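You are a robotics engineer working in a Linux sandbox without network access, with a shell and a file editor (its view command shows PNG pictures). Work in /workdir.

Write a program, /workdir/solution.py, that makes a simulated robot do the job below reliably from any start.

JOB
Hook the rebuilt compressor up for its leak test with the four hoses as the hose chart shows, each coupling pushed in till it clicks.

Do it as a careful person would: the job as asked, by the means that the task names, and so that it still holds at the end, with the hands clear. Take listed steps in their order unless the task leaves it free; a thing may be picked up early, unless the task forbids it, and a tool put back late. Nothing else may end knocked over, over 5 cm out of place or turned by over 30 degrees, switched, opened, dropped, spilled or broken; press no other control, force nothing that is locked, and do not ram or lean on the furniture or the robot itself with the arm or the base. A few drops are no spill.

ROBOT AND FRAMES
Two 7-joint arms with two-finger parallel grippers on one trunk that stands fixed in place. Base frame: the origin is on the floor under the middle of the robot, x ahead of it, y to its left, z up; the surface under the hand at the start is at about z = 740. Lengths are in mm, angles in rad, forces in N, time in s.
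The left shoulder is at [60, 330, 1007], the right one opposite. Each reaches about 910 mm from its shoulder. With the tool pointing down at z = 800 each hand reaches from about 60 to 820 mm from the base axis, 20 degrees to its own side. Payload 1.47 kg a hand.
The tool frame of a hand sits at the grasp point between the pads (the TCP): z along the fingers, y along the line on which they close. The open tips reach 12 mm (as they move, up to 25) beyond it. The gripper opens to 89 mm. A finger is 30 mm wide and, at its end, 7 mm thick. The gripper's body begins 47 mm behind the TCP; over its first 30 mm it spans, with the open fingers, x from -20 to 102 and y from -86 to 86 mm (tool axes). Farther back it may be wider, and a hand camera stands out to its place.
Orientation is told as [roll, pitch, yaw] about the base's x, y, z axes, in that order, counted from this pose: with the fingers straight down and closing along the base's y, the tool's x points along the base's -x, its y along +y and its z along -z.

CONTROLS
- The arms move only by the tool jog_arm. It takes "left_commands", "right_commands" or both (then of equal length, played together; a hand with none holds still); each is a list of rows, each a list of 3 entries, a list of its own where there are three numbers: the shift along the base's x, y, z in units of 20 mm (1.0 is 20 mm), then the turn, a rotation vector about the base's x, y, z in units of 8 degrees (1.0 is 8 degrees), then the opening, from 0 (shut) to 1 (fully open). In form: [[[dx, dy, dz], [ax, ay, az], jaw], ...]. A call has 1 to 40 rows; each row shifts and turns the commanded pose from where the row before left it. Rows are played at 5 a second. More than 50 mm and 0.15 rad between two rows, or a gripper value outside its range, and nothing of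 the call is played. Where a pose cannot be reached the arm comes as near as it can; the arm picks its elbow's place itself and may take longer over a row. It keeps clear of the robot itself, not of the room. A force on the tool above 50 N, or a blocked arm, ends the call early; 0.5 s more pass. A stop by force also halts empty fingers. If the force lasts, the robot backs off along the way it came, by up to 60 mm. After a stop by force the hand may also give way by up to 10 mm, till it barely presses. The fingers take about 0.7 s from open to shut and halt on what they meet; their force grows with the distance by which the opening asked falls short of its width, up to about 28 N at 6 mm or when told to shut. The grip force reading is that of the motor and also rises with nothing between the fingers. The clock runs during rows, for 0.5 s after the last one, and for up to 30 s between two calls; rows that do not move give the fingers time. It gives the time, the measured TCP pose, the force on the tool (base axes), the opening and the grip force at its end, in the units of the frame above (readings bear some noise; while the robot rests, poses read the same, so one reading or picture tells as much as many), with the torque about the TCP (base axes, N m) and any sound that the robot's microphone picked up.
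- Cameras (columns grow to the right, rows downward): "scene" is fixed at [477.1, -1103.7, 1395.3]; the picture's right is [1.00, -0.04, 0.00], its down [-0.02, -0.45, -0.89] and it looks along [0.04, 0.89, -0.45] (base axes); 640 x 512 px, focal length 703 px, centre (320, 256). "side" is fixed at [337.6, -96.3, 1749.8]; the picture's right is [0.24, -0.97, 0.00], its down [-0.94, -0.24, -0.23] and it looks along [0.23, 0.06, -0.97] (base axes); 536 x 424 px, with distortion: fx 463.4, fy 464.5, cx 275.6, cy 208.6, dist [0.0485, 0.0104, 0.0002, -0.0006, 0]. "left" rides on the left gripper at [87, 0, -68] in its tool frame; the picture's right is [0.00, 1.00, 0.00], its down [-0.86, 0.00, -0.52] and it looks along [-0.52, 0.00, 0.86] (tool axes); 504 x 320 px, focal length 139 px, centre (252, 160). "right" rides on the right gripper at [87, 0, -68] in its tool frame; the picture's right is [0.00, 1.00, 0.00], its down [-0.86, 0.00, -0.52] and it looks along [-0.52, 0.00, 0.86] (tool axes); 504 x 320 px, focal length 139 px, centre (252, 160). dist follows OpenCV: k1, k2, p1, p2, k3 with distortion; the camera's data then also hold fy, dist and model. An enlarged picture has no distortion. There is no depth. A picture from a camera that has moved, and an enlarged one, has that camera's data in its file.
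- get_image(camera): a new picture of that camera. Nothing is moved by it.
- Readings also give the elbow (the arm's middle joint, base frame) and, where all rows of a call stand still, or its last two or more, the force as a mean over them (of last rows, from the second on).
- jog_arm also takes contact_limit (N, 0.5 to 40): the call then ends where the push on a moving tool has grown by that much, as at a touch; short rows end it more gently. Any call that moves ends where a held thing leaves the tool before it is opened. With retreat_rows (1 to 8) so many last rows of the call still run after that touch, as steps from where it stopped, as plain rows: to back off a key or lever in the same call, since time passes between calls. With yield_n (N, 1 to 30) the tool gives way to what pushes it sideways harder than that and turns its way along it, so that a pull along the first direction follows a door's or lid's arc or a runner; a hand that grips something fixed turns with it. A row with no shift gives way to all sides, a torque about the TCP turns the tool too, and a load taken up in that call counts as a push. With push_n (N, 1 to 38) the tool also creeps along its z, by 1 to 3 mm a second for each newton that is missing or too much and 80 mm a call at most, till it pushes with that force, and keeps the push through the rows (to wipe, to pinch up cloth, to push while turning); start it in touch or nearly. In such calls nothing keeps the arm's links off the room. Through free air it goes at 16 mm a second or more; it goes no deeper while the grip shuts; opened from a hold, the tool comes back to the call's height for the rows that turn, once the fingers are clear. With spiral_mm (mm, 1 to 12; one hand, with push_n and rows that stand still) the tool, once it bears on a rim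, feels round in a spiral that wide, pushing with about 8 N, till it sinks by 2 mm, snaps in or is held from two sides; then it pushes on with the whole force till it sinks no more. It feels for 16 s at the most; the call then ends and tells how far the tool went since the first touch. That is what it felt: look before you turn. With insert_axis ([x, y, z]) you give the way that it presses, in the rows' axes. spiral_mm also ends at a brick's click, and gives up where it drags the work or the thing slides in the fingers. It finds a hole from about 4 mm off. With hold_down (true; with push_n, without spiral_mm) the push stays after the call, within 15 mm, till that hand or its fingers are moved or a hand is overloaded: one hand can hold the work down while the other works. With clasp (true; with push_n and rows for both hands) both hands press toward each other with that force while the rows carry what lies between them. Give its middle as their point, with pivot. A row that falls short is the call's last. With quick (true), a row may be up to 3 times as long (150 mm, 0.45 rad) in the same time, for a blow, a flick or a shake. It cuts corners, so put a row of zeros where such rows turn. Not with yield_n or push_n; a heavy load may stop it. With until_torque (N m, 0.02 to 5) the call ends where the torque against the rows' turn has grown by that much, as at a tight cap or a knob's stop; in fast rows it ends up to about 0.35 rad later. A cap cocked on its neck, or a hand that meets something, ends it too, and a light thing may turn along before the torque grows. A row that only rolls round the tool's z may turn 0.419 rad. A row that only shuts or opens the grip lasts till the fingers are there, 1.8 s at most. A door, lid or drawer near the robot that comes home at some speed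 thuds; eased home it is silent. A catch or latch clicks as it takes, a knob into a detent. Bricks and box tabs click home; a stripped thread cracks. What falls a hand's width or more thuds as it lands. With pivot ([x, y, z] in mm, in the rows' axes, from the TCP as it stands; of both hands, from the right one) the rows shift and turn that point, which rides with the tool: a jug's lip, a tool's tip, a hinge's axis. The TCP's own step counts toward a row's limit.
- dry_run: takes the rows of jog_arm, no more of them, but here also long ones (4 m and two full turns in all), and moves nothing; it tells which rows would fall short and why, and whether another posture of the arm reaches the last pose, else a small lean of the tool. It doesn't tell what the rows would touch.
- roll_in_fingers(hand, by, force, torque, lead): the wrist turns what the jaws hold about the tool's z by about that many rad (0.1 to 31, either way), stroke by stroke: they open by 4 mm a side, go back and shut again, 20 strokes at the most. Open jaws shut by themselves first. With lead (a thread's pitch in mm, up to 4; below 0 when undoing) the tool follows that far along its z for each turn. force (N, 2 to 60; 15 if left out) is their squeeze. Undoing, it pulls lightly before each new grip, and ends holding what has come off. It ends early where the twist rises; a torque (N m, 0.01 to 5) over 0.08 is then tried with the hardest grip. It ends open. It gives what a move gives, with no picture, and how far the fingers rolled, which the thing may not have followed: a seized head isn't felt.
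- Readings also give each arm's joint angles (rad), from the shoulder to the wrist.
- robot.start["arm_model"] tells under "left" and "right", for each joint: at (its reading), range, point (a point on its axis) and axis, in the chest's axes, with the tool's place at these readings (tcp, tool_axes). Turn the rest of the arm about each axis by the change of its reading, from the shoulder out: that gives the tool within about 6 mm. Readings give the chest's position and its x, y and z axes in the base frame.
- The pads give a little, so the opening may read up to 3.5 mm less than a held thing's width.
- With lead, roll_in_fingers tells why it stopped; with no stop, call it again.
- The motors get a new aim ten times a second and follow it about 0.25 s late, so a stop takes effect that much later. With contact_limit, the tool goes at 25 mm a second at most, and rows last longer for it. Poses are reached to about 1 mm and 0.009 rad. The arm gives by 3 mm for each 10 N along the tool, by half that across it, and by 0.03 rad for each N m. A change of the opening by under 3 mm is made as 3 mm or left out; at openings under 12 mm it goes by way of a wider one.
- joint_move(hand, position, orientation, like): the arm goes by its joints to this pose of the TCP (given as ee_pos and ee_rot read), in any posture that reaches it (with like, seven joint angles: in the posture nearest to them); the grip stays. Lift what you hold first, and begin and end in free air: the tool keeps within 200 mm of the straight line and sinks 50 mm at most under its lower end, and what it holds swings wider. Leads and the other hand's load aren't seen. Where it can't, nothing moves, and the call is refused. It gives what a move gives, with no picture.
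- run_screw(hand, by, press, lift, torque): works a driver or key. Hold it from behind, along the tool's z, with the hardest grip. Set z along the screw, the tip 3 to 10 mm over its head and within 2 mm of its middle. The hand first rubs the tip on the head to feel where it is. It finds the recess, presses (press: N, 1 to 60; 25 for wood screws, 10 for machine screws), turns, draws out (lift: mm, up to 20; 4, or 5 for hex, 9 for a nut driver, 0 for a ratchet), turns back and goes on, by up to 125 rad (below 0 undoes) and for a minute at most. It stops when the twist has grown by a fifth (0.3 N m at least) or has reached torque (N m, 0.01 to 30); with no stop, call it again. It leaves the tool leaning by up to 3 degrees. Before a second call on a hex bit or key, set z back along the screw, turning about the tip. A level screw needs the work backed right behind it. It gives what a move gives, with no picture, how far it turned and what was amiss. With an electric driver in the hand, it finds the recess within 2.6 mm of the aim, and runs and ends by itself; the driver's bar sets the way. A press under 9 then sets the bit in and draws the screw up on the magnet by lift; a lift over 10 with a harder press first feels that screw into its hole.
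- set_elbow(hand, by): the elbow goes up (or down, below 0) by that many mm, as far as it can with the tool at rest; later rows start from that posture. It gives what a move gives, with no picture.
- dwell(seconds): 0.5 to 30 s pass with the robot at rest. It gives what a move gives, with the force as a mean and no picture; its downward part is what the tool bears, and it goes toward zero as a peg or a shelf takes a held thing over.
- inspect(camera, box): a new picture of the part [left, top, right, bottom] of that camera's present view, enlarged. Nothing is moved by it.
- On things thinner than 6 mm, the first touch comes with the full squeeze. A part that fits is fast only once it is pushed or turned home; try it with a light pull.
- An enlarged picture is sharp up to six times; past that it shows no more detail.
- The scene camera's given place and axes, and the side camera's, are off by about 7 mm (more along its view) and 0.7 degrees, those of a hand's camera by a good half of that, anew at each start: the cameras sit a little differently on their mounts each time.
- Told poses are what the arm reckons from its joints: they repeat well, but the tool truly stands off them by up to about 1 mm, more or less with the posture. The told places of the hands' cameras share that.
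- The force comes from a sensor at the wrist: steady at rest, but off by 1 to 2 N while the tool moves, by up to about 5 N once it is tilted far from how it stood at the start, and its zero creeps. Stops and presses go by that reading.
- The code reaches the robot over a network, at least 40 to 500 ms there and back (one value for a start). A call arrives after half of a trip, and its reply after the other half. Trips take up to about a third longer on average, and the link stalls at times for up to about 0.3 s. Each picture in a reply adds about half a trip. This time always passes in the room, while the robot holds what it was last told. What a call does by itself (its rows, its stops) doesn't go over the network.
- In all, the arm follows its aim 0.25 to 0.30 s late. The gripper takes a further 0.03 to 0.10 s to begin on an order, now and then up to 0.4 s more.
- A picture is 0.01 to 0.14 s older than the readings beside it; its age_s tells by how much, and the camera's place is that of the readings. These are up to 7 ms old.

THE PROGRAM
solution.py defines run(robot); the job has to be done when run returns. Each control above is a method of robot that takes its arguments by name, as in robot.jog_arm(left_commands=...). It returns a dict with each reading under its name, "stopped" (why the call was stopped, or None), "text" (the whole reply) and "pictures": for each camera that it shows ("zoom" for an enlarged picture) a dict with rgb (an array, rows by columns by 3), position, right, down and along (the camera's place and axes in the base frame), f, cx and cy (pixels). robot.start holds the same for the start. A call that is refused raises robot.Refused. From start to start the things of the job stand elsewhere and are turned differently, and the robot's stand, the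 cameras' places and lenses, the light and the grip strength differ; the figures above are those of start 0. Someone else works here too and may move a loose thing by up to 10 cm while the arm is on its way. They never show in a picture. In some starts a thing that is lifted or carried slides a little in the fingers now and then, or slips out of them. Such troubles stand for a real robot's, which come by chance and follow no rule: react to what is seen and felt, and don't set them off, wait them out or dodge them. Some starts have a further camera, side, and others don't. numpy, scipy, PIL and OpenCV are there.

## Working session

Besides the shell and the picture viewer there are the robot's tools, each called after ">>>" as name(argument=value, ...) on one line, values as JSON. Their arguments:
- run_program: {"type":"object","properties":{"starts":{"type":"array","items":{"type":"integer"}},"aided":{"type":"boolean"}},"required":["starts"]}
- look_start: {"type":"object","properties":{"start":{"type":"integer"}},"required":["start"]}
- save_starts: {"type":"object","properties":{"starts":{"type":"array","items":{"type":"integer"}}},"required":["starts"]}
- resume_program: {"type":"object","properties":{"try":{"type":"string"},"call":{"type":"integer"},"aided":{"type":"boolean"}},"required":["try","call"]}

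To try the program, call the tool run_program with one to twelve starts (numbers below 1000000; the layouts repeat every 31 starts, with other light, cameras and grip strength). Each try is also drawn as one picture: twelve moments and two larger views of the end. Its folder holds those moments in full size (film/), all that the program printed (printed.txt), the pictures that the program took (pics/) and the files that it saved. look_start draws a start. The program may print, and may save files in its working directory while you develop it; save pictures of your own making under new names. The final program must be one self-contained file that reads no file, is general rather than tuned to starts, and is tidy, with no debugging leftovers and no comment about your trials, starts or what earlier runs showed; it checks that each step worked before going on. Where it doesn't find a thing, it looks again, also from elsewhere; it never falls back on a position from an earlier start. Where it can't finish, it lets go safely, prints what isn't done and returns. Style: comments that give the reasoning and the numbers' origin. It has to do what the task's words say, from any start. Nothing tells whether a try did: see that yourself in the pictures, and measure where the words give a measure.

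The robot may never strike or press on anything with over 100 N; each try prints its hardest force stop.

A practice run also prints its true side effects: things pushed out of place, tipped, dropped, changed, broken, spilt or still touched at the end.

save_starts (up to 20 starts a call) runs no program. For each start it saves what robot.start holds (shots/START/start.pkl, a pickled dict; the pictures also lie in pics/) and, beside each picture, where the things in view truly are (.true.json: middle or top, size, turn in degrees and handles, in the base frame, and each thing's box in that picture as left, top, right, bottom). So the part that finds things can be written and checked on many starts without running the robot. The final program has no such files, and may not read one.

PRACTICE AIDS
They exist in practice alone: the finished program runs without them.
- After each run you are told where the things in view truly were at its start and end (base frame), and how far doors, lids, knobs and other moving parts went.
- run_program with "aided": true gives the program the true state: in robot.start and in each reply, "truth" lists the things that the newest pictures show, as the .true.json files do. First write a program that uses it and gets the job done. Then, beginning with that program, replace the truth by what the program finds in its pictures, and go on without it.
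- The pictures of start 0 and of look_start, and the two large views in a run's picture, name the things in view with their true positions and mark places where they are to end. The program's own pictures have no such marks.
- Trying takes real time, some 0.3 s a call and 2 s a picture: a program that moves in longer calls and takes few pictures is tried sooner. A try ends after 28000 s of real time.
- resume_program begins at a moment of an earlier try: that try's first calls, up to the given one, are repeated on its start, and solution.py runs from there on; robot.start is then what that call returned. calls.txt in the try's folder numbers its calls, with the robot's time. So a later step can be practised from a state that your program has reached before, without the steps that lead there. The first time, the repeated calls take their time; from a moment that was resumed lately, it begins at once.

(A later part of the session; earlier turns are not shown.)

```bash
cd /workdir && cat build.sh && cat devtail.py && wc -l src/*.py && cat src/10_head.py src/20_view.py src/30_sockets.py
```

```text
#!/bin/bash
# build.sh [dev]  -> solution.py
cd /workdir; cat src/[0-9]*.py > solution.py
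if [ "$1" = dev ]; then cat devtail.py >> solution.py; fi
python3 -m py_compile solution.py && wc -l solution.py


# ======== development only ========
import pickle, traceback
np.set_printoptions(suppress=True, precision=2, linewidth=200)
LOG = []
class Spy:
    def __init__(s, r): s._r = r; s.start = r.start; s.Refused = r.Refused; s.n = 0
    def __getattr__(s, name):
        def call(**k):
            r = getattr(s._r, name)(**k); s.n += 1
            keep = {a: b for a, b in r.items() if a != 'truth'}
            LOG.append((s.n, name, k, keep))
            t = r.get('text', '')
            odd = [l[:150] for l in t.split('\n') if any(w in l for w in ('leant', 'heard', 'stopped in', 'fell short', 'falls short', 'left the', 'slid'))]
            if odd and name != 'dry_run': print('   #%d' % s.n, name, odd)
            return r
        return call
_run = run
_print = print
SPY = None
def print(*a, **k): _print('[%d]' % (SPY.n if SPY else 0), *a, **k)
_vinit = View.__init__
def _init(self, p, c):
    _vinit(self, p, c); self.n = SPY.n
View.__init__ = _init
def run(robot):
    global SPY
    SPY = Spy(robot)
    try: _run(SPY)
    except Exception: traceback.print_exc()
    finally: pickle.dump(LOG, open('log.pkl', 'wb'))
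   71 src/10_head.py
   90 src/20_view.py
   99 src/30_sockets.py
  153 src/40_couplings.py
  104 src/50_hand.py
  107 src/55_grasps.py
  268 src/60_job.py
  892 total
"""Hook the compressor up for its leak test: four hoses, eight push-in couplings.

The hand cameras find the sockets (which also calibrates the cameras' mounts),
read the hose chart and find the couplings.  A hose is done one end at a time:
a hand takes the coupling from above, stands it upright, measures how it sits
in the fingers and pushes it down into its socket until it snaps.

Lengths are in mm, forces in N, angles in rad; the frame is the robot's base.
"""
import itertools
from collections import namedtuple

import cv2
import numpy as np
from scipy import ndimage
from scipy.optimize import least_squares
from scipy.spatial import ConvexHull
from scipy.spatial.transform import Rotation

UP = np.array([0.0, 0.0, 1.0])
BENCH = 740.0                      # height of the bench top, from the task

# Sockets as the chart lists them, left to right, with the height of their
# mouths over the bench; the height tells which unit a socket belongs to.
SOCKETS = {"INLET": 104.0, "N2": 71.0, "GAS": 52.0, "VAC": 52.0,
           "LOW": 52.0, "HIGH": 52.0, "S": 150.0, "D": 150.0}
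HOLE_RADIUS = 5.8                  # a socket's hole with its steel ring

# A coupling's parts as (from, to, radius) along its axis, which points to the
# nipple; 0 is the middle of the coloured body.  49 mm in all, 16 mm thick.
NIPPLE = (11.0, 23.5, 3.2)
BODY = (-11.0, 11.0, 8.2)
FERRULE = (-25.0, -11.0, 5.2)
HOSE_STUB = (-35.0, -25.0, 4.5)    # the hose runs straight for about this long
HOSE_BEYOND = (-60.0, -33.0, 6.5)  # where it may be bent either way

COLOURS = ("yellow", "green", "blue", "red")


# ---------------------------------------------------------------- geometry

def unit(v):
    return np.asarray(v, float) / np.linalg.norm(v)


def turn(vector):
    """Rotation matrix of a rotation vector."""
    return Rotation.from_rotvec(vector).as_matrix()


def turn_between(start, end):
    """Rotation vector (base axes) that takes one orientation to another."""
    return Rotation.from_matrix(end @ start.T).as_rotvec()


def frame(z, x):
    """Orientation with this z axis, and its x axis as near to x as can be."""
    z = unit(z)
    x = unit(np.asarray(x, float) - z * np.dot(x, z))
    return np.column_stack([x, np.cross(z, x), z])


def across(axis):
    """Two unit vectors square to the axis and to each other."""
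    return frame(axis, np.eye(3)[np.argmin(np.abs(axis))]).T[:2]


def ramp(value, low, high):
    """0 at low, 1 at high, straight between; low may be the greater."""
    return np.clip((value - low) / (high - low), 0.0, 1.0)


# ---------------------------------------------------------------- pictures

class Camera:
    """What has been learnt about a hand camera."""

    def __init__(self):
        self.mount = np.zeros(6)   # shift and turn from the told pose, own axes
        self.cast = None           # chroma of the grey bench


class View:
    """One picture of a hand camera, with its place and its colour masks."""

    def __init__(self, picture, camera):
        self.camera = camera
        self.f = picture["f"]
        self.centre = np.array([picture["cx"], picture["cy"]])
        self.told_position = np.array(picture["position"], float)
        self.told_axes = np.column_stack([picture[k] for k in ("right", "down", "along")])
        self.size = np.array(picture["rgb"].shape[1::-1])
        # Log ratios of the channels do not depend on the light's strength; the
        # 6 added keeps the grain of black parts from reading as colour.
        logs = np.log(cv2.GaussianBlur(picture["rgb"].astype(np.float32), (0, 0), 0.7) + 6)
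        chroma = np.stack([logs[..., 0] - logs[..., 1], logs[..., 2] - logs[..., 1]], -1)
        if camera.cast is None:
            grey = np.abs(chroma).max(-1) < 0.25
            camera.cast = np.median(chroma[grey], axis=0)
        self.red_green, self.blue_green = np.moveaxis(chroma - camera.cast, -1, 0)
        self.masks, self.depths = {}, {}

    def pose(self, mount=None):
        mount = self.camera.mount if mount is None else mount
        return (self.told_position + self.told_axes @ mount[:3],
                self.told_axes @ turn(mount[3:]))

    def project(self, points, mount=None):
        """Pixels of points, and how many mm a pixel spans at each."""
        position, axes = self.pose(mount)
        local = (np.asarray(points) - position) @ axes
        span = np.maximum(local[..., 2], 1.0) / self.f
        return self.centre + local[..., :2] / span[..., None], span

    def at_height(self, pixel, z):
        """Where the ray of a pixel meets the height z."""
        position, axes = self.pose()
        ray = axes @ np.append((pixel - self.centre) / self.f, 1.0)
        return position + np.multiply.outer((z - position[2]) / ray[2], ray)

    def shows(self, pixels, margin=0.0):
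        margin = np.asarray(margin)[..., None]
        return np.all((pixels >= margin) & (pixels <= self.size - 1 - margin), axis=-1)

    def mask(self, colour):
        """How much each pixel looks like this colour, from 0 to 1.

        The pure colours lie at (log R/G, log B/G) = yellow (0.3, -1.7), green
        (-1.1, -0.7), blue (-0.8, 0.7), red (1.5, -0.1) and brass (0.2, -0.7).
        Kept out are the pump's teal (-0.9, 0), the compressor's blue plate
        (-1.6, 0.6) and the next bench's green (-0.35, -0.2).
        """
        if colour not in self.masks:
            u, w = self.red_green, self.blue_green
            self.masks[colour] = {
                "yellow": lambda: ramp(w, -0.55, -0.92) * ramp(np.abs(u - 0.25), 0.5, 0.35),
                "green": lambda: ramp(u, -0.25, -0.75) * ramp(w - 0.25 * u, 0.05, -0.05),
                "blue": lambda: ramp(w, 0.22, 0.62) * ramp(u + 1.9 * w, -0.2, 0.05) * ramp(u, 0.1, -0.1),
                "red": lambda: ramp(u, 0.4, 1.0) * ramp(w, -0.75, -0.5),
                "brass": lambda: ramp(w, -0.15, -0.55) * ramp(np.abs(u - 0.15), 0.4, 0.25),
            }[colour]().astype(np.float32)
        return self.masks[colour]

    def depth_in(self, colour):
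        """How many pixels each pixel lies inside a patch of this colour."""
        if colour not in self.depths:
            patch = cv2.medianBlur(np.uint8(self.mask(colour) > 0.4), 3)
            self.depths[colour] = cv2.distanceTransform(patch, cv2.DIST_L2, 0)
        return self.depths[colour]

    def hoses(self, but=None):
        """How much each pixel looks like any hose, but for that of one colour."""
        if ("hoses", but) not in self.masks:
            self.masks["hoses", but] = np.max([self.mask(c) for c in COLOURS if c != but], axis=0)
        return self.masks["hoses", but]


def sample(image, pixels):
    """The image's values at (column, row) places, 0 outside of it."""
    return ndimage.map_coordinates(image, [pixels[..., 1], pixels[..., 0]], order=1)


# ---------------------------------------------------------------- sockets

def find_holes(view):
    """Round colourless spots that brass encloses, as (pixel, long radius)."""
    brass = view.mask("brass")
    solid = brass > 0.5
    spots, _ = ndimage.label(ndimage.binary_fill_holes(solid) & ~solid)
    holes = []
    for label, box in enumerate(ndimage.find_objects(spots), 1):
        box = tuple(slice(max(s.start - 3, 0), s.stop + 3) for s in box)
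        spot = spots[box] == label
        if spot.sum() < 12:
            continue
        weight = ndimage.binary_dilation(spot) * (1 - brass[box])
        rows, columns = np.mgrid[:spot.shape[0], :spot.shape[1]]
        places = np.stack([columns.ravel() + box[1].start, rows.ravel() + box[0].start])
        radii = 2 * np.sqrt(np.linalg.eigvalsh(np.cov(places[:, spot.ravel()], bias=True)))
        # An ellipse fills its own second moments; glints and gaps do not.
        if spot.sum() > 0.92 * np.pi * radii.prod() and radii[0] > 0.45 * radii[1]:
            holes.append((np.average(places, axis=1, weights=weight.ravel()), radii[1]))
    return holes


def meeting_point(sightings):
    """The point nearest to the rays of these (view, pixel) pairs."""
    lhs, rhs = np.zeros((3, 3)), np.zeros(3)
    for view, pixel in sightings:
        origin = view.pose()[0]
        ray = unit(view.at_height(pixel, BENCH) - origin)
        square = np.eye(3) - np.outer(ray, ray)
        lhs += square
        rhs += square @ origin
    return np.linalg.lstsq(lhs, rhs, rcond=None)[0]


def group_holes(views, tolerance):
    """Sort the holes of several views into sockets: [(point, sightings)]."""
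    holes = [(view, pixel, radius) for view in views for pixel, radius in find_holes(view)]

    def agrees(hole, point):
        view, pixel, radius = hole
        seen, span = view.project(point)
        return (np.linalg.norm(seen - pixel) * span < tolerance
                and 0.65 < radius * span / HOLE_RADIUS < 1.45)

    guesses = []
    for a, b in itertools.combinations(holes, 2):
        if np.linalg.norm(a[0].told_position - b[0].told_position) < 60:
            continue               # too short a base line for a depth
        point = meeting_point([a[:2], b[:2]])
        off = min(abs(point[2] - BENCH - height) for height in SOCKETS.values())
        if off < 2 * tolerance and agrees(a, point) and agrees(b, point):
            guesses.append((off, {i for i, hole in enumerate(holes) if agrees(hole, point)}))
    groups = []
    while guesses:
        _, members = max(guesses, key=lambda guess: (len(guess[1]), -guess[0]))
        sightings = [holes[i][:2] for i in sorted(members)]
        groups.append((meeting_point(sightings), sightings))
        guesses = [guess for guess in guesses if not guess[1] & members]
    return groups


def adjust(groups, cameras):
    """Fit the sockets' places and the cameras' mounts to all sightings at once."""
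    spread = np.array([4.0] * 3 + [0.007] * 3)   # mount errors that the task gives
    count = 3 * len(groups)

    def misfit(x):
        mounts = dict(zip(cameras, x[count:].reshape(-1, 6) * spread))
        errors = [0.4 * x[count:]]               # weighs them against 0.4 px of noise
        for point, (_, sightings) in zip(x[:count].reshape(-1, 3), groups):
            errors += [view.project(point, mounts[view.camera])[0] - pixel
                       for view, pixel in sightings]
        return np.concatenate(errors)

    start = np.concatenate([point for point, _ in groups] + [c.mount / spread for c in cameras])
    x = least_squares(misfit, start, loss="soft_l1").x
    for camera, mount in zip(cameras, x[count:].reshape(-1, 6)):
        camera.mount = mount * spread
    return x[:count].reshape(-1, 3)


def locate_sockets(views, cameras):
    """The sockets' mouths by name; a unit counts only with all its sockets seen."""
    points = []
    for tolerance in (9.0, 4.0, 2.0):            # shrinks as the mounts get known
        groups = group_holes(views, tolerance)
        if not groups:
            return {}
        points = adjust(groups, cameras)
    found = {}
    for height in set(SOCKETS.values()):
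        names = [name for name in SOCKETS if SOCKETS[name] == height]
        level = sorted((p for p in points if abs(p[2] - BENCH - height) < 6), key=lambda p: -p[1])
        if len(level) == len(names):
            found.update(zip(names, level))
    return found
```

```bash
cd /workdir && cat src/40_couplings.py src/50_hand.py
```

```text
# ---------------------------------------------------------------- couplings

Coupling = namedtuple("Coupling", "colour centre axis")

MOST_DOUBT = 0.4                   # couplings score under 0.3, look-alikes mostly over 0.5
RING = np.array([[np.cos(t), np.sin(t)] for t in np.arange(16) * np.pi / 8])


def cover(view, pixels, coupling, part, blur):
    """How much of each pixel a part's silhouette covers, with edges so soft (mm)."""
    low, high, radius = part
    rim = coupling.centre + radius * RING @ across(coupling.axis)
    corners, span = view.project(np.concatenate([rim + low * coupling.axis, rim + high * coupling.axis]))
    edges = ConvexHull(corners).equations
    outside = (pixels @ edges[:, :2].T + edges[:, 2]).max(axis=1) * span.mean()
    return ramp(outside, blur, -blur)


def draw(view, pixels, coupling, blur):
    """What shows of the body, the ferrule and the hose, painted from far to near."""
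    parts = [NIPPLE, BODY, FERRULE, HOSE_STUB]
    if np.dot(coupling.axis, coupling.centre - view.pose()[0]) > 0:
        parts.reverse()
    shown, free = {}, 1.0
    for part in parts:
        covered = cover(view, pixels, coupling, part, blur)
        shown[part], free = covered * free, free * (1 - covered)
    return shown[BODY], shown[FERRULE], shown[HOSE_STUB]


class Patch:
    """The pixels of one view that tell about a coupling, and their colours."""

    def __init__(self, view, coupling):
        self.view = view
        middle, self.span = view.project(coupling.centre - 8 * coupling.axis)
        step = max(1.0, 0.6 / self.span)
        offsets = np.arange(-32, 32, step * self.span) / self.span
        pixels = middle + np.stack(np.meshgrid(offsets, offsets), -1).reshape(-1, 2)
        pixels = pixels[view.shows(pixels)]
        pixels = pixels[cover(view, pixels, coupling, (-33.0, 18.0, 13.0), 0.1) > 0]
        self.pixels = pixels
        self.colour = sample(view.mask(coupling.colour), pixels)
        self.brass = sample(view.mask("brass"), pixels)
        self.weight = ((1 - sample(view.hoses(but=coupling.colour), pixels))
                       * (1 - cover(view, pixels, coupling, HOSE_BEYOND, 1.0)))

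    def misfit(self, coupling, blur):
        body, _, hose = draw(self.view, self.pixels, coupling, max(blur, self.span))
        return (body + hose - self.colour) * self.weight

    def doubt(self, coupling):
        """The share of the coupling's area that the picture contradicts."""
        body, ferrule, _ = draw(self.view, self.pixels, coupling, self.span)
        wrong = np.sum(self.misfit(coupling, 0.0) ** 2)
        # The ferrule glints, so to be half brass is all that is asked of it.
        wrong += 2 * max(0.0, np.sum(ferrule * self.weight * (0.5 - self.brass)))
        return wrong / max(np.sum(body * self.weight), 1.0)


def moved(coupling, change):
    """The coupling shifted by change[:3] and its axis bent by change[3:] / 25 mm."""
    return coupling._replace(centre=coupling.centre + change[:3],
                             axis=unit(coupling.axis + change[3:] / 25))


def fit_coupling(views, guess, stiffness=0.05 * np.eye(6)):
    """Move the model till its silhouettes lie on those in the views (Gauss-Newton).

    The stiffness holds it to the guess.  Returns it, with the doubt in each view.
    """
    change = np.zeros(6)
    for blur in (2.5, 0.6):
        patches = [Patch(view, moved(guess, change)) for view in views]

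        def misfit(trial):
            return np.concatenate([patch.misfit(moved(guess, trial), blur) for patch in patches]
                                  + [stiffness @ trial])

        for _ in range(5):
            now = misfit(change)
            slopes = np.column_stack([(misfit(change + 0.2 * e) - now) / 0.2 for e in np.eye(6)])
            # The damping keeps a step from running off where the views tell little.
            step = -np.linalg.solve(slopes.T @ slopes + 0.5 * np.eye(6), slopes.T @ now)
            change += step
            if np.abs(step).max() < 0.15:
                break
    coupling = moved(guess, change)
    return coupling, np.array([Patch(view, coupling).doubt(coupling) for view in views])


def directions(count):
    """Unit vectors spread evenly over the sphere (a Fibonacci spiral)."""
    z = np.linspace(-1, 1, count)
    angle = np.arange(count) * np.pi * (3 - np.sqrt(5))
    return np.column_stack([np.sqrt(1 - z * z) * np.cos(angle), np.sqrt(1 - z * z) * np.sin(angle), z])


def guess_coupling(views, colour, ray):
    """The likeliest coupling on a line of points, and the views that show it."""
    likeness = []
    for view in views:
        pixels, span = view.project(ray)
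        radius = sample(view.depth_in(colour), pixels) * span
        likeness.append(ramp(radius, 3.5, 7.0) * ramp(radius, 13.0, 10.0) * view.shows(pixels, 8 / span))
    best = np.argmax(ndimage.gaussian_filter1d(np.sum(likeness, axis=0), 1.5))
    views = [view for view, like in zip(views, likeness) if like[best] > 0.3]
    if len(views) < 2:
        return None, []
    axes = directions(500)

    def seen(name, along):
        return sum(sample(view.mask(name), view.project(ray[best] + along * axes)[0]) for view in views)

    score = (seen(colour, -29) + seen(colour, -35) + seen("brass", -18) - 0.5 * seen(colour, -18)
             + 0.5 * (seen(colour, 7) + seen(colour, -7)) - seen(colour, 20))
    if score.max() < 1.8 * len(views):
        return None, []
    return Coupling(colour, ray[best], axes[np.argmax(score)]), views


def has_hose(view, coupling):
    """False if no hose is where the coupling's must be, which rules out caps and knobs."""
    ring = coupling.centre - 48 * coupling.axis + 6 * RING @ across(coupling.axis)
    pixels = view.project(ring)[0]
    return not view.shows(pixels).all() or sample(view.hoses(), pixels).max() > 0.5


def find_couplings(views, colour):
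    """The couplings of this colour that at least two views show, the surest first."""
    found, tried = [], []
    for view in views:
        depth = view.depth_in(colour)
        peaks = np.argwhere((depth == ndimage.maximum_filter(depth, 9)) & (depth > 2))[:, ::-1]
        for pixel in peaks:
            ray = view.at_height(pixel, BENCH + np.arange(2.0, 260.0, 3.0))
            # Even at its farthest, on the bench, a body is thicker than a hose.
            if depth[pixel[1], pixel[0]] * view.project(ray[0])[1] < 5.8:
                continue
            guess, showing = guess_coupling(views, colour, ray)
            if guess is None or any(np.linalg.norm(guess.centre - old) < 10 for old in tried):
                continue
            tried.append(guess.centre)
            coupling, doubts = fit_coupling(showing, guess)
            doubt = np.sort(doubts)[1]
            if doubt < MOST_DOUBT and all(has_hose(view, coupling) for view in showing):
                found.append((doubt, coupling))
    couplings = []
    for _, coupling in sorted(found, key=lambda pair: pair[0]):
        if all(np.linalg.norm(coupling.centre - other.centre) > 14 for other in couplings):
            couplings.append(coupling)
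    return couplings

# ---------------------------------------------------------------- arms

Pose = namedtuple("Pose", "position axes")

TOOL_DOWN = np.diag([-1.0, 1.0, -1.0])       # the tool's axes at roll = pitch = yaw = 0
CAMERA_PLACE = np.array([87.0, 0.0, -68.0])  # in tool axes, from the task
CAMERA_AXES = frame([-0.516, 0.0, 0.856], [0.0, 1.0, 0.0])
PICTURE = np.array([504.0, 320.0])
FOCAL = 139.0
OPENING = 89.0
EASY_JOINTS = [-0.05, -0.49, -0.12, 2.22, -0.03, 1.23, -0.16]   # elbow up, wrist mid-range


def pitched(degrees, yaw=0.0):
    """Tool axes with the camera on the far side, pitched up from straight down."""
    pitch = np.radians(degrees)
    return turn(UP * np.radians(yaw)) @ frame([np.sin(pitch), 0, -np.cos(pitch)],
                                              [np.cos(pitch), 0, np.sin(pitch)])


def camera_at(place, axes):
    """The tool's pose that puts its camera at this place."""
    return Pose(np.asarray(place, float) - axes @ CAMERA_PLACE, axes)


class Hand:
    """One arm with its gripper and its camera."""

    def __init__(self, robot, name):
        self.robot, self.name, self.camera = robot, name, Camera()
        self.side = 1 if name == "left" else -1
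        self.home = Pose(np.array([430.0, 420.0 * self.side, 1080.0]), pitched(10))
        self.note(robot.start)
        self.gap = self.width

    def note(self, reply):
        def read(key):
            return np.array(reply[f"{self.name}_{key}"], float)

        self.pose = Pose(read("ee_pos"), Rotation.from_euler("xyz", read("ee_rot")).as_matrix() @ TOOL_DOWN)
        self.force, self.width = read("ft_force"), float(read("grip_width"))
        self.stopped, self.text = reply.get("stopped"), reply.get("text", "")

    def row(self, shift=np.zeros(3), spin=np.zeros(3)):
        return [(shift / 20).tolist(), (spin / np.radians(8)).tolist(), self.gap / OPENING]

    def rows(self, path, pace, swing):
        """Rows along the path, each of pace mm and swing rad at the most."""
        rows = []
        for start, end in zip([self.pose, *path], path):
            shift, spin = end.position - start.position, turn_between(start.axes, end.axes)
            count = int(max(np.linalg.norm(shift) / pace, np.linalg.norm(spin) / swing)) + 1
            rows += [self.row(shift / count, spin / count)] * count
        return rows

    def play(self, rows, **limits):
        for first in range(0, len(rows), 40):
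            self.note(self.robot.jog_arm(**{f"{self.name}_commands": rows[first:first + 40]}, **limits))
            if self.stopped:
                break

    def move(self, *path, pace=40.0, **limits):
        """Go along the path; tells whether the tool got to its end."""
        self.play(self.rows(path, pace, 0.13), **limits)
        return np.linalg.norm(self.pose.position - path[-1].position) < 5 and not self.stopped

    def shift(self, by, **options):
        return self.move(Pose(self.pose.position + by, self.pose.axes), **options)

    def reaches(self, *path):
        rows = self.rows(path, 400.0, 1.0)
        return "fall short" not in self.robot.dry_run(**{f"{self.name}_commands": rows})["text"]

    def set_gap(self, gap):
        self.gap = gap
        self.play([self.row()] * 2)

    def holds(self):
        """Whether the fingers are shut on something as thick as a coupling's body."""
        return self.gap == 0 and 13.5 < self.width < 19.5

    def unwind(self):
        """Go home in a posture that leaves every joint room to turn."""
        angles = Rotation.from_matrix(self.home.axes @ TOOL_DOWN).as_euler("xyz")
        self.note(self.robot.joint_move(hand=self.name, position=self.home.position.tolist(),
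                                        orientation=angles.tolist(), like=EASY_JOINTS))

    def settle(self):
        self.note(self.robot.dwell(seconds=0.5))

    def look(self, target, zoom):
        """An enlarged picture with the target as near to its middle as can be."""
        position, axes = self.pose
        local = ((target - position) @ axes - CAMERA_PLACE) @ CAMERA_AXES
        size = PICTURE / zoom
        corner = np.clip((PICTURE - size) / 2 + FOCAL * local[:2] / max(local[2], 1.0), 0, PICTURE - size)
        box = [int(round(edge)) for edge in (*corner, *(corner + size))]
        return View(self.robot.inspect(camera=self.name, box=box)["pictures"]["zoom"], self.camera)

    def look_from(self, pose, target, zoom):
        self.move(pose)
        self.settle()
        return self.look(np.asarray(target, float), zoom)
```

```bash
cd /workdir && cat src/55_grasps.py src/60_job.py
```

```text
# ---------------------------------------------------------------- grasps

Grip = namedtuple("Grip", "approach lean gap")

FINGER_CORNER = np.array([-15.0, 0.0, 24.5])   # of nearly shut fingers, on the nipple's side
FINGER_THICK = 7.0


def box_points(x, y, z):
    """Points about 12 mm apart that fill a box."""
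    lines = [np.linspace(low, high, int((high - low) / 12) + 2) for low, high in (x, y, z)]
    return np.stack(np.meshgrid(*lines), -1).reshape(-1, 3)


# The hand in tool axes, measured in pictures of it: fingers, their links, the
# body, the box at its back and the camera.
HAND_POINTS = np.concatenate([
    box_points((-15, 15), (-22, 22), (-20, 24)), box_points((-8, 8), (-63, 63), (-70, -38)),
    box_points((-30, 30), (-50, 50), (-190, -50)), box_points((-53, -36), (-15, 15), (-122, -88)),
    box_points((36, 108), (-16, 16), (-125, -68))])
# The wrist's middle joint lies 76 mm off the tool's axis, on any side, and is 45 mm thick.
WRIST_POINTS = np.column_stack([121 * RING, np.full(len(RING), -267.0)])

# What stands on the bench, as boxes (socket, x range, y range, height) from that socket's foot.
UNITS = (("INLET", (-28, 190), (-46, 46), 10), ("INLET", (-27, 62), (-36, 36), 91),
         ("INLET", (62, 190), (-45, 45), 115), ("INLET", (-13, 13), (-13, 13), 104),
         ("N2", (-22, 22), (-22, 22), 6), ("N2", (-16, 85), (-16, 16), 71),
         ("GAS", (-30, 85), (-176, 26), 38), ("GAS", (-13, 13), (-163, 13), 52),
         ("GAS", (45, 85), (-176, 26), 95), ("S", (-20, 170), (-100, 52), 10),
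         ("S", (-22, 170), (-84, 36), 135), ("S", (-13, 13), (-61, 13), 150))


def clearance(points, boxes):
    """How far the points keep from the boxes, at the least."""
    return min(np.maximum(low - points, points - high).max(axis=1).min() for low, high in boxes)


def grasp_pose(coupling, grip, bench):
    """The tool's pose for a grip, and how far past the coupling's axis the fingers reach.

    The camera is on the hose's side and the tool leans that way: once the
    coupling stands upright, the camera is on top and the wrist well over the
    bench.  The fingers stop 2 mm short of the body's end, to clear the socket.
    """
    axis = coupling.axis
    approach = frame(axis, grip.approach)[:, 0]
    axes = frame(approach * np.cos(grip.lean) + axis * np.sin(grip.lean), -axis)
    position = coupling.centre + 9.0 * axis - axes @ FINGER_CORNER
    lowest = (position + 24.5 * axes[:, 2])[2] - np.abs(axes[2, :2]) @ [15.0, grip.gap / 2 + FINGER_THICK]
    depth = min(2.0, (lowest - bench - 0.5) / max(-approach[2], 0.05))
    return Pose(position + depth * approach, axes), depth


def backed_off(pose, by):
    return Pose(pose.position - by * pose.axes[:, 2], pose.axes)


def in_tool(coupling, pose):
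    return coupling._replace(centre=(coupling.centre - pose.position) @ pose.axes,
                             axis=coupling.axis @ pose.axes)


def in_base(held, pose):
    return held._replace(centre=pose.position + pose.axes @ held.centre, axis=pose.axes @ held.axis)


def upright(held, tip):
    """The tool's pose that stands a held coupling on its nipple at this place.

    The tool points away from the robot, and 11 degrees down at the least for the wrist's sake.
    """
    lean = max(np.arctan2(held.axis[2], -held.axis[0]), np.radians(11))
    axes = pitched(90 - np.degrees(lean))
    return Pose(tip - axes @ (held.centre + NIPPLE[1] * held.axis), axes)


def crowding(pose, gap, coupling, others, views):
    """The share of the fingertips' room that other hoses and couplings take up."""
    side = np.arange(9.0, gap / 2 + FINGER_THICK + 2.1, 2.0)
    grid = np.meshgrid(np.linspace(-16, 16, 9), np.concatenate([side, -side]), [24.0, 17.0])
    points = pose.position + np.stack(grid, -1).reshape(-1, 3) @ pose.axes.T
    # A hose can only be where every view that shows the place has one.
    taken, shown = np.ones(len(points), bool), np.zeros(len(points), bool)
    for view in views:
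        pixels = view.project(points)[0]
        shows = view.shows(pixels)
        taken &= (sample(view.hoses(but=coupling.colour), pixels) > 0.5) | ~shows
        shown |= shows
    taken &= shown
    for other in others:           # their ferrules and nipples have no colour
        along = np.clip((points - other.centre) @ other.axis, FERRULE[0], NIPPLE[1])
        taken |= np.linalg.norm(points - other.centre - np.outer(along, other.axis), axis=1) < 5.5
    return taken.mean()


def lies_under(views, colour):
    """Whether another hose cuts this one into pieces in any view."""
    for view in views:
        pieces, _ = ndimage.label(view.mask(colour) > 0.3, np.ones((3, 3)))
        touched = np.unique(pieces[ndimage.binary_dilation(view.hoses(but=colour) > 0.5, iterations=3)])
        boxes = ndimage.find_objects(pieces)
        span = (view.told_position[2] - BENCH) / view.f
        lengths = [span * max(s.stop - s.start for s in boxes[label - 1]) for label in touched if label]
        if sum(length > 35 for length in lengths) > 1:       # longer than a coupling's body
            return True
    return False

# ---------------------------------------------------------------- the job

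SEATED = 12.0          # a body's middle over its socket's mouth, once it has snapped in
MOST_PUSH = 41.0       # push fits take up to 35 N; the robot stops at 50
GIVE = 0.65            # mm that the level hand yields to 1 N from below
BLOCKED = 100.0        # a grasp that costs this much would hit something

Plan = namedtuple("Plan", "cost coupling grip socket")


class Job:
    def __init__(self, robot):
        self.hands = [Hand(robot, "left"), Hand(robot, "right")]
        self.middle = np.array([700.0, 0.0, BENCH])    # of the panel; a guess until it is seen
        self.sockets, self.chart = {}, {}
        self.plugged = set()
        self.misses = []                               # where grasps have failed

    # ------------------------------------------------------------ looking

    def tour(self, stations):
        """Pictures from both hands; stations(side) lists (target, camera's offset, axes, zoom)."""
        views = []
        for hand in self.hands:
            for target, offset, axes, zoom in stations(hand.side):
                views.append(hand.look_from(camera_at(target + offset, axes), target, zoom))
            hand.move(hand.home)
        return views

    def find_sockets(self):
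        def stations(side):
            outer = self.middle + ([0, 270, 90] if side > 0 else [0, -280, 150])
            panel = self.middle + [0, 20, 52]
            return [(outer, [-30, 40 * side, 270], pitched(25), 2.2),
                    (outer, [-170, 0, 230], pitched(45), 2.2),
                    (outer, [-60, -90 * side, 250], pitched(25), 2.2),
                    (panel, [-30, 0, 270], pitched(25), 2.2),
                    (panel, [-60, -60 * side, 250], pitched(10, -70 * side), 2.2),
                    (panel, [-180, 30 * side, 230], pitched(50), 2.2),
                    (panel + [200, 0, 90], [-380, 30 * side, 140], pitched(50), 1.8)]

        views = self.tour(stations)
        self.sockets = locate_sockets(views, [hand.camera for hand in self.hands])
        print({k: v.round(1).tolist() for k, v in self.sockets.items()})
        self.middle = (self.sockets["VAC"] + self.sockets["LOW"]) / 2
        self.middle[2] = np.mean([mouth[2] - SOCKETS[name] for name, mouth in self.sockets.items()])
        self.chart = {"green": ("N2", "GAS"), "yellow": ("INLET", "VAC"), "red": ("HIGH", "D"), "blue": ("LOW", "S")}

    def survey(self):
        def stations(side):
            return [(self.middle + [-135, 150 * side, 0], [-125, 0, 340], pitched(30), 2.0),
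                    (self.middle + [-135, 360 * side, 0], [-85, 0, 360], pitched(25), 2.0)]

        return self.tour(stations)

    def is_seated(self, coupling):
        return any(np.linalg.norm(coupling.centre - self.sockets[name] - SEATED * UP) < 12
                   for name in self.plugged)

    # ------------------------------------------------------------ planning

    def unit_boxes(self):
        return [(np.append(self.sockets[name][:2] + [x[0], y[0]], 0.0),
                 np.append(self.sockets[name][:2] + [x[1], y[1]], self.middle[2] + height))
                for name, x, y, height in UNITS]

    def grips(self, coupling, others, views):
        """(cost, grip) for the ways to take a coupling."""
        boxes = self.unit_boxes()
        risers = [(self.sockets[name] - [10, 10, 0], self.sockets[name] + [10, 10, 200])
                  for name in self.plugged]
        down = frame(coupling.axis, -UP)[:, 0]
        for roll, lean, gap in itertools.product(range(-160, 180, 20), (15, 25, 35), (28.0, 22.0)):
            grip = Grip(turn(coupling.axis * np.radians(roll)) @ down, np.radians(lean), gap)
            pose, depth = grasp_pose(coupling, grip, self.middle[2])
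            wrist = pose.position + WRIST_POINTS @ pose.axes.T
            if depth < -3.0 or wrist[:, 2].min() < self.middle[2] + 25:
                continue
            points = pose.position + HAND_POINTS @ pose.axes.T
            room = clearance(np.concatenate([points, wrist]), boxes)
            crowd = crowding(pose, gap, coupling, others, views)
            cost = (3 * np.linalg.norm(turn_between(pose.axes, pitched(90 - lean)))
                    + 0.15 * (lean - 15) + 0.5 * (2 - depth) + 0.3 * (28 - gap)
                    + 10 * ramp(room, 25, 2) + BLOCKED * (room < 2) + 2 * max(-room, 0)
                    + 1500 * crowd + 15 * ramp(clearance(points, boxes + risers), 5, -5))
            yield cost, grip

    def plans(self, views):
        """What could be plugged in next, the cheapest first."""
        loose = [coupling for colour in COLOURS for coupling in find_couplings(views, colour)
                 if not self.is_seated(coupling)]
        print("loose", [(c.colour, c.centre.round().tolist(), c.axis.round(1).tolist()) for c in loose])
        plans = []
        for colour, names in self.chart.items():
            free = [name for name in names if name not in self.plugged]
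            ends = [coupling for coupling in loose if coupling.colour == colour][:len(free)]
            under = bool(ends) and lies_under(views, colour)
            for coupling in ends:
                # The hose runs off to one side: its left end goes to the left socket.
                left = (coupling.centre[1] > np.mean([end.centre[1] for end in ends])
                        if len(ends) == 2 else coupling.axis[1] > 0)
                socket = free[0 if left else -1]
                cost = 30.0 * under
                if len(free) == 2:
                    # Finish a hose before the next; begin at the lower socket,
                    # which leaves the free end lying on the bench.
                    cost += 45 + 0.15 * (SOCKETS[socket] - min(SOCKETS[name] for name in free))
                    # A short arch is best made before a long one passes over its sockets.
                    cost += 0.05 * abs(self.sockets[names[0]][1] - self.sockets[names[1]][1])
                cost += 25 * sum(np.linalg.norm(coupling.centre - miss) < 20 for miss in self.misses)
                others = [other for other in loose if other is not coupling]
                grips = sorted(self.grips(coupling, others, views), key=lambda pair: pair[0])
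                plans += [Plan(cost + extra, coupling, grip, socket) for extra, grip in grips[:12]]
                print("  ", colour, socket, "under" * under, round(cost), [round(g[0]) for g in grips[:3]])
        return sorted(plans, key=lambda plan: plan.cost)

    def way_to(self, hand, grasp):
        """Over the grasp at the height of home, then down to a view from aside and one from near."""
        aside = grasp.axes[:, 1] * np.sign(grasp.axes[:, 1] @ [-1.0, 0.3 * hand.side, 1.0])
        side = Pose(grasp.position - 110 * grasp.axes[:, 2] + 90 * aside, grasp.axes)
        over = Pose(np.array([min(side.position[0], self.middle[0] - 180), side.position[1], 1050.0]),
                    grasp.axes)
        return over, side, backed_off(grasp, 45)

    def way_from(self, grasp, held, socket):
        """Up, then upright before the socket, then over it."""
        mouth = self.sockets[socket]
        return (Pose(grasp.position + 60 * UP, grasp.axes),
                upright(held, mouth + [-90, 0, 55]), upright(held, mouth + 27 * UP))

    def choose_hand(self, plan):
        """A hand that reaches the whole way, the nearer one if both do."""
        grasp, _ = grasp_pose(plan.coupling, plan.grip, self.middle[2])
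        held, mouth = in_tool(plan.coupling, grasp), self.sockets[plan.socket]
        for hand in sorted(self.hands, key=lambda hand: -hand.side * (grasp.position[1] + mouth[1])):
            if hand.reaches(*self.way_to(hand, grasp), grasp, *self.way_from(grasp, held, plan.socket),
                            upright(held, mouth - 25 * UP)):
                return hand
        return None

    # ------------------------------------------------------------ handling

    def pick(self, hand, plan):
        """Take the coupling; returns it in tool axes, or None."""
        coupling, bench = plan.coupling, self.middle[2]
        over, side, near = self.way_to(hand, grasp_pose(coupling, plan.grip, bench)[0])
        hand.gap = plan.grip.gap
        hand.move(over)
        views = [hand.look_from(pose, coupling.centre, 4.0) for pose in (side, near)]
        coupling, doubts = fit_coupling(views, coupling)
        print("pick", hand.name, plan.socket, round(plan.cost), plan.grip, coupling.centre - plan.coupling.centre, coupling.axis, doubts)
        if doubts.max() > 1.5 * MOST_DOUBT or np.linalg.norm(coupling.centre - plan.coupling.centre) > 10:
            return None            # it has been moved, or is hidden
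        grasp, _ = grasp_pose(coupling, plan.grip, bench)
        hand.move(backed_off(grasp, 25))
        hand.move(grasp, pace=5, contact_limit=10)
        short = np.linalg.norm(hand.pose.position - grasp.position)
        if short < 4:
            hand.set_gap(0.0)
        print("width", hand.width, hand.force, hand.pose.position - grasp.position)
        if short >= 4 or not hand.holds():
            hand.set_gap(plan.grip.gap)
            return None
        held = in_tool(coupling, hand.pose)
        # The fingers centre what they hold.
        return held._replace(centre=held.centre * [1, 0, 1], axis=unit(held.axis * [1, 0, 1]))

    def measure(self, hand, held, socket):
        """From one picture: the coupling in the fingers, and the socket's mouth.

        What the camera's place is off by cancels between the two.
        """
        hand.settle()
        guess, mouth = in_base(held, hand.pose), self.sockets[socket]
        view = hand.look(guess.centre, 4.0)
        coupling, doubts = fit_coupling([view], guess, np.eye(6))
        holes = [view.at_height(pixel, mouth[2]) for pixel, _ in find_holes(view)]
        hole = min(holes, key=lambda hole: np.linalg.norm(hole - mouth), default=mouth)
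        seen = in_tool(coupling, hand.pose)
        print("held", held.centre, held.axis, "seen", seen.centre, seen.axis, doubts, "hole", hole - mouth)
        return seen, hole if np.linalg.norm(hole - mouth) < 3 else mouth

    def push(self, hand, held, mouth):
        """Push the coupling down in short steps and ease off again; True if it snapped."""
        hand.settle()
        zero, snapped = hand.force, False
        load, height = np.zeros(3), np.inf
        trace = []
        # In the hole the body is 18 mm over the mouth by 17 N; on the rim it stays at 23.
        while not (snapped or load[2] > MOST_PUSH or height < 5 or load[2] > 17 and height > 20.7):
            # Going with the side force keeps the nipple from binding.
            hand.play([hand.row(0.05 * load * [1, 1, 0] - UP)] * 3)
            load, height = hand.force - zero, in_base(held, hand.pose).centre[2] - mouth[2]
            snapped = "snap" in hand.text
            trace.append("%.1f/%.0f" % (height, load[2]))
            if hand.stopped:
                break
        print("push", " ".join(trace), load, snapped)
        # Stop short of a pull: 5 N may be enough to draw the coupling out again.
        for _ in range(4):
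            if load[2] > 5:
                hand.play([hand.row((0.15 * load * [1, 1, 0] + 0.9 * GIVE * (load[2] - 2) * UP) / 5)] * 5)
                load = hand.force - zero
        print("eased", in_base(held, hand.pose).centre - mouth, load)
        return snapped

    def plug(self, hand, held, socket):
        """Carry the coupling to its socket and push it home; True if it snapped."""
        *way, hover = self.way_from(hand.pose, held, socket)
        hand.move(*way, hover, pace=20, contact_limit=15)
        # The camera looks along the fingers, so what it may misjudge lies that way.
        for shift in (0.0, 2.5, -2.5, 5.0, -5.0):
            if not hand.holds() or np.linalg.norm(hand.pose.position - hover.position) > 10:
                return False
            seen, mouth = self.measure(hand, held, socket)
            hand.move(upright(seen, mouth + [shift, 0, 3.5]), pace=8)
            if self.push(hand, seen, mouth):
                return True
            hand.shift(25 * UP, pace=8)
            hand.move(hover, pace=8)
        return False

    def lay_down(self, hand, held):
        """Put a coupling that would not go in back on the bench, before the sockets."""
        place = np.array([self.middle[0] - 170, hand.pose.position[1], hand.pose.position[2]])
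        hand.move(Pose(place, hand.pose.axes), Pose(place, pitched(25)), pace=20, contact_limit=15)
        hand.shift((self.middle[2] + 12 - in_base(held, hand.pose).centre[2]) * UP, pace=10, contact_limit=6)

    def leave(self, hand):
        """Let go and go home: back along the fingers, then up before the hoses' arches."""
        hand.set_gap(32.0)
        back = backed_off(hand.pose, 110)
        hand.move(back, pace=15, contact_limit=12)
        over = np.array([hand.home.position[0], back.position[1], hand.home.position[2]])
        hand.gap = OPENING
        hand.move(Pose(over, back.axes), hand.home)
        hand.unwind()

    def step(self):
        for plan in self.plans(self.survey()):
            hand = self.choose_hand(plan)
            if hand:
                break
            print("out of reach", plan.socket, round(plan.cost))
        else:
            return False
        held = self.pick(hand, plan)
        if held is None:
            self.misses.append(plan.coupling.centre)
        elif self.plug(hand, held, plan.socket):
            self.plugged.add(plan.socket)
        elif hand.holds():
            self.lay_down(hand, held)
        self.leave(hand)
        return True


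def run(robot):
    job = Job(robot)
    for hand in job.hands:
        hand.unwind()
    job.find_sockets()
    for _ in range(14):
        print("=====")
        if len(job.plugged) == len(SOCKETS) or not job.step():
            break
    print("RESULT", len(job.plugged), sorted(set(SOCKETS) - job.plugged))
```

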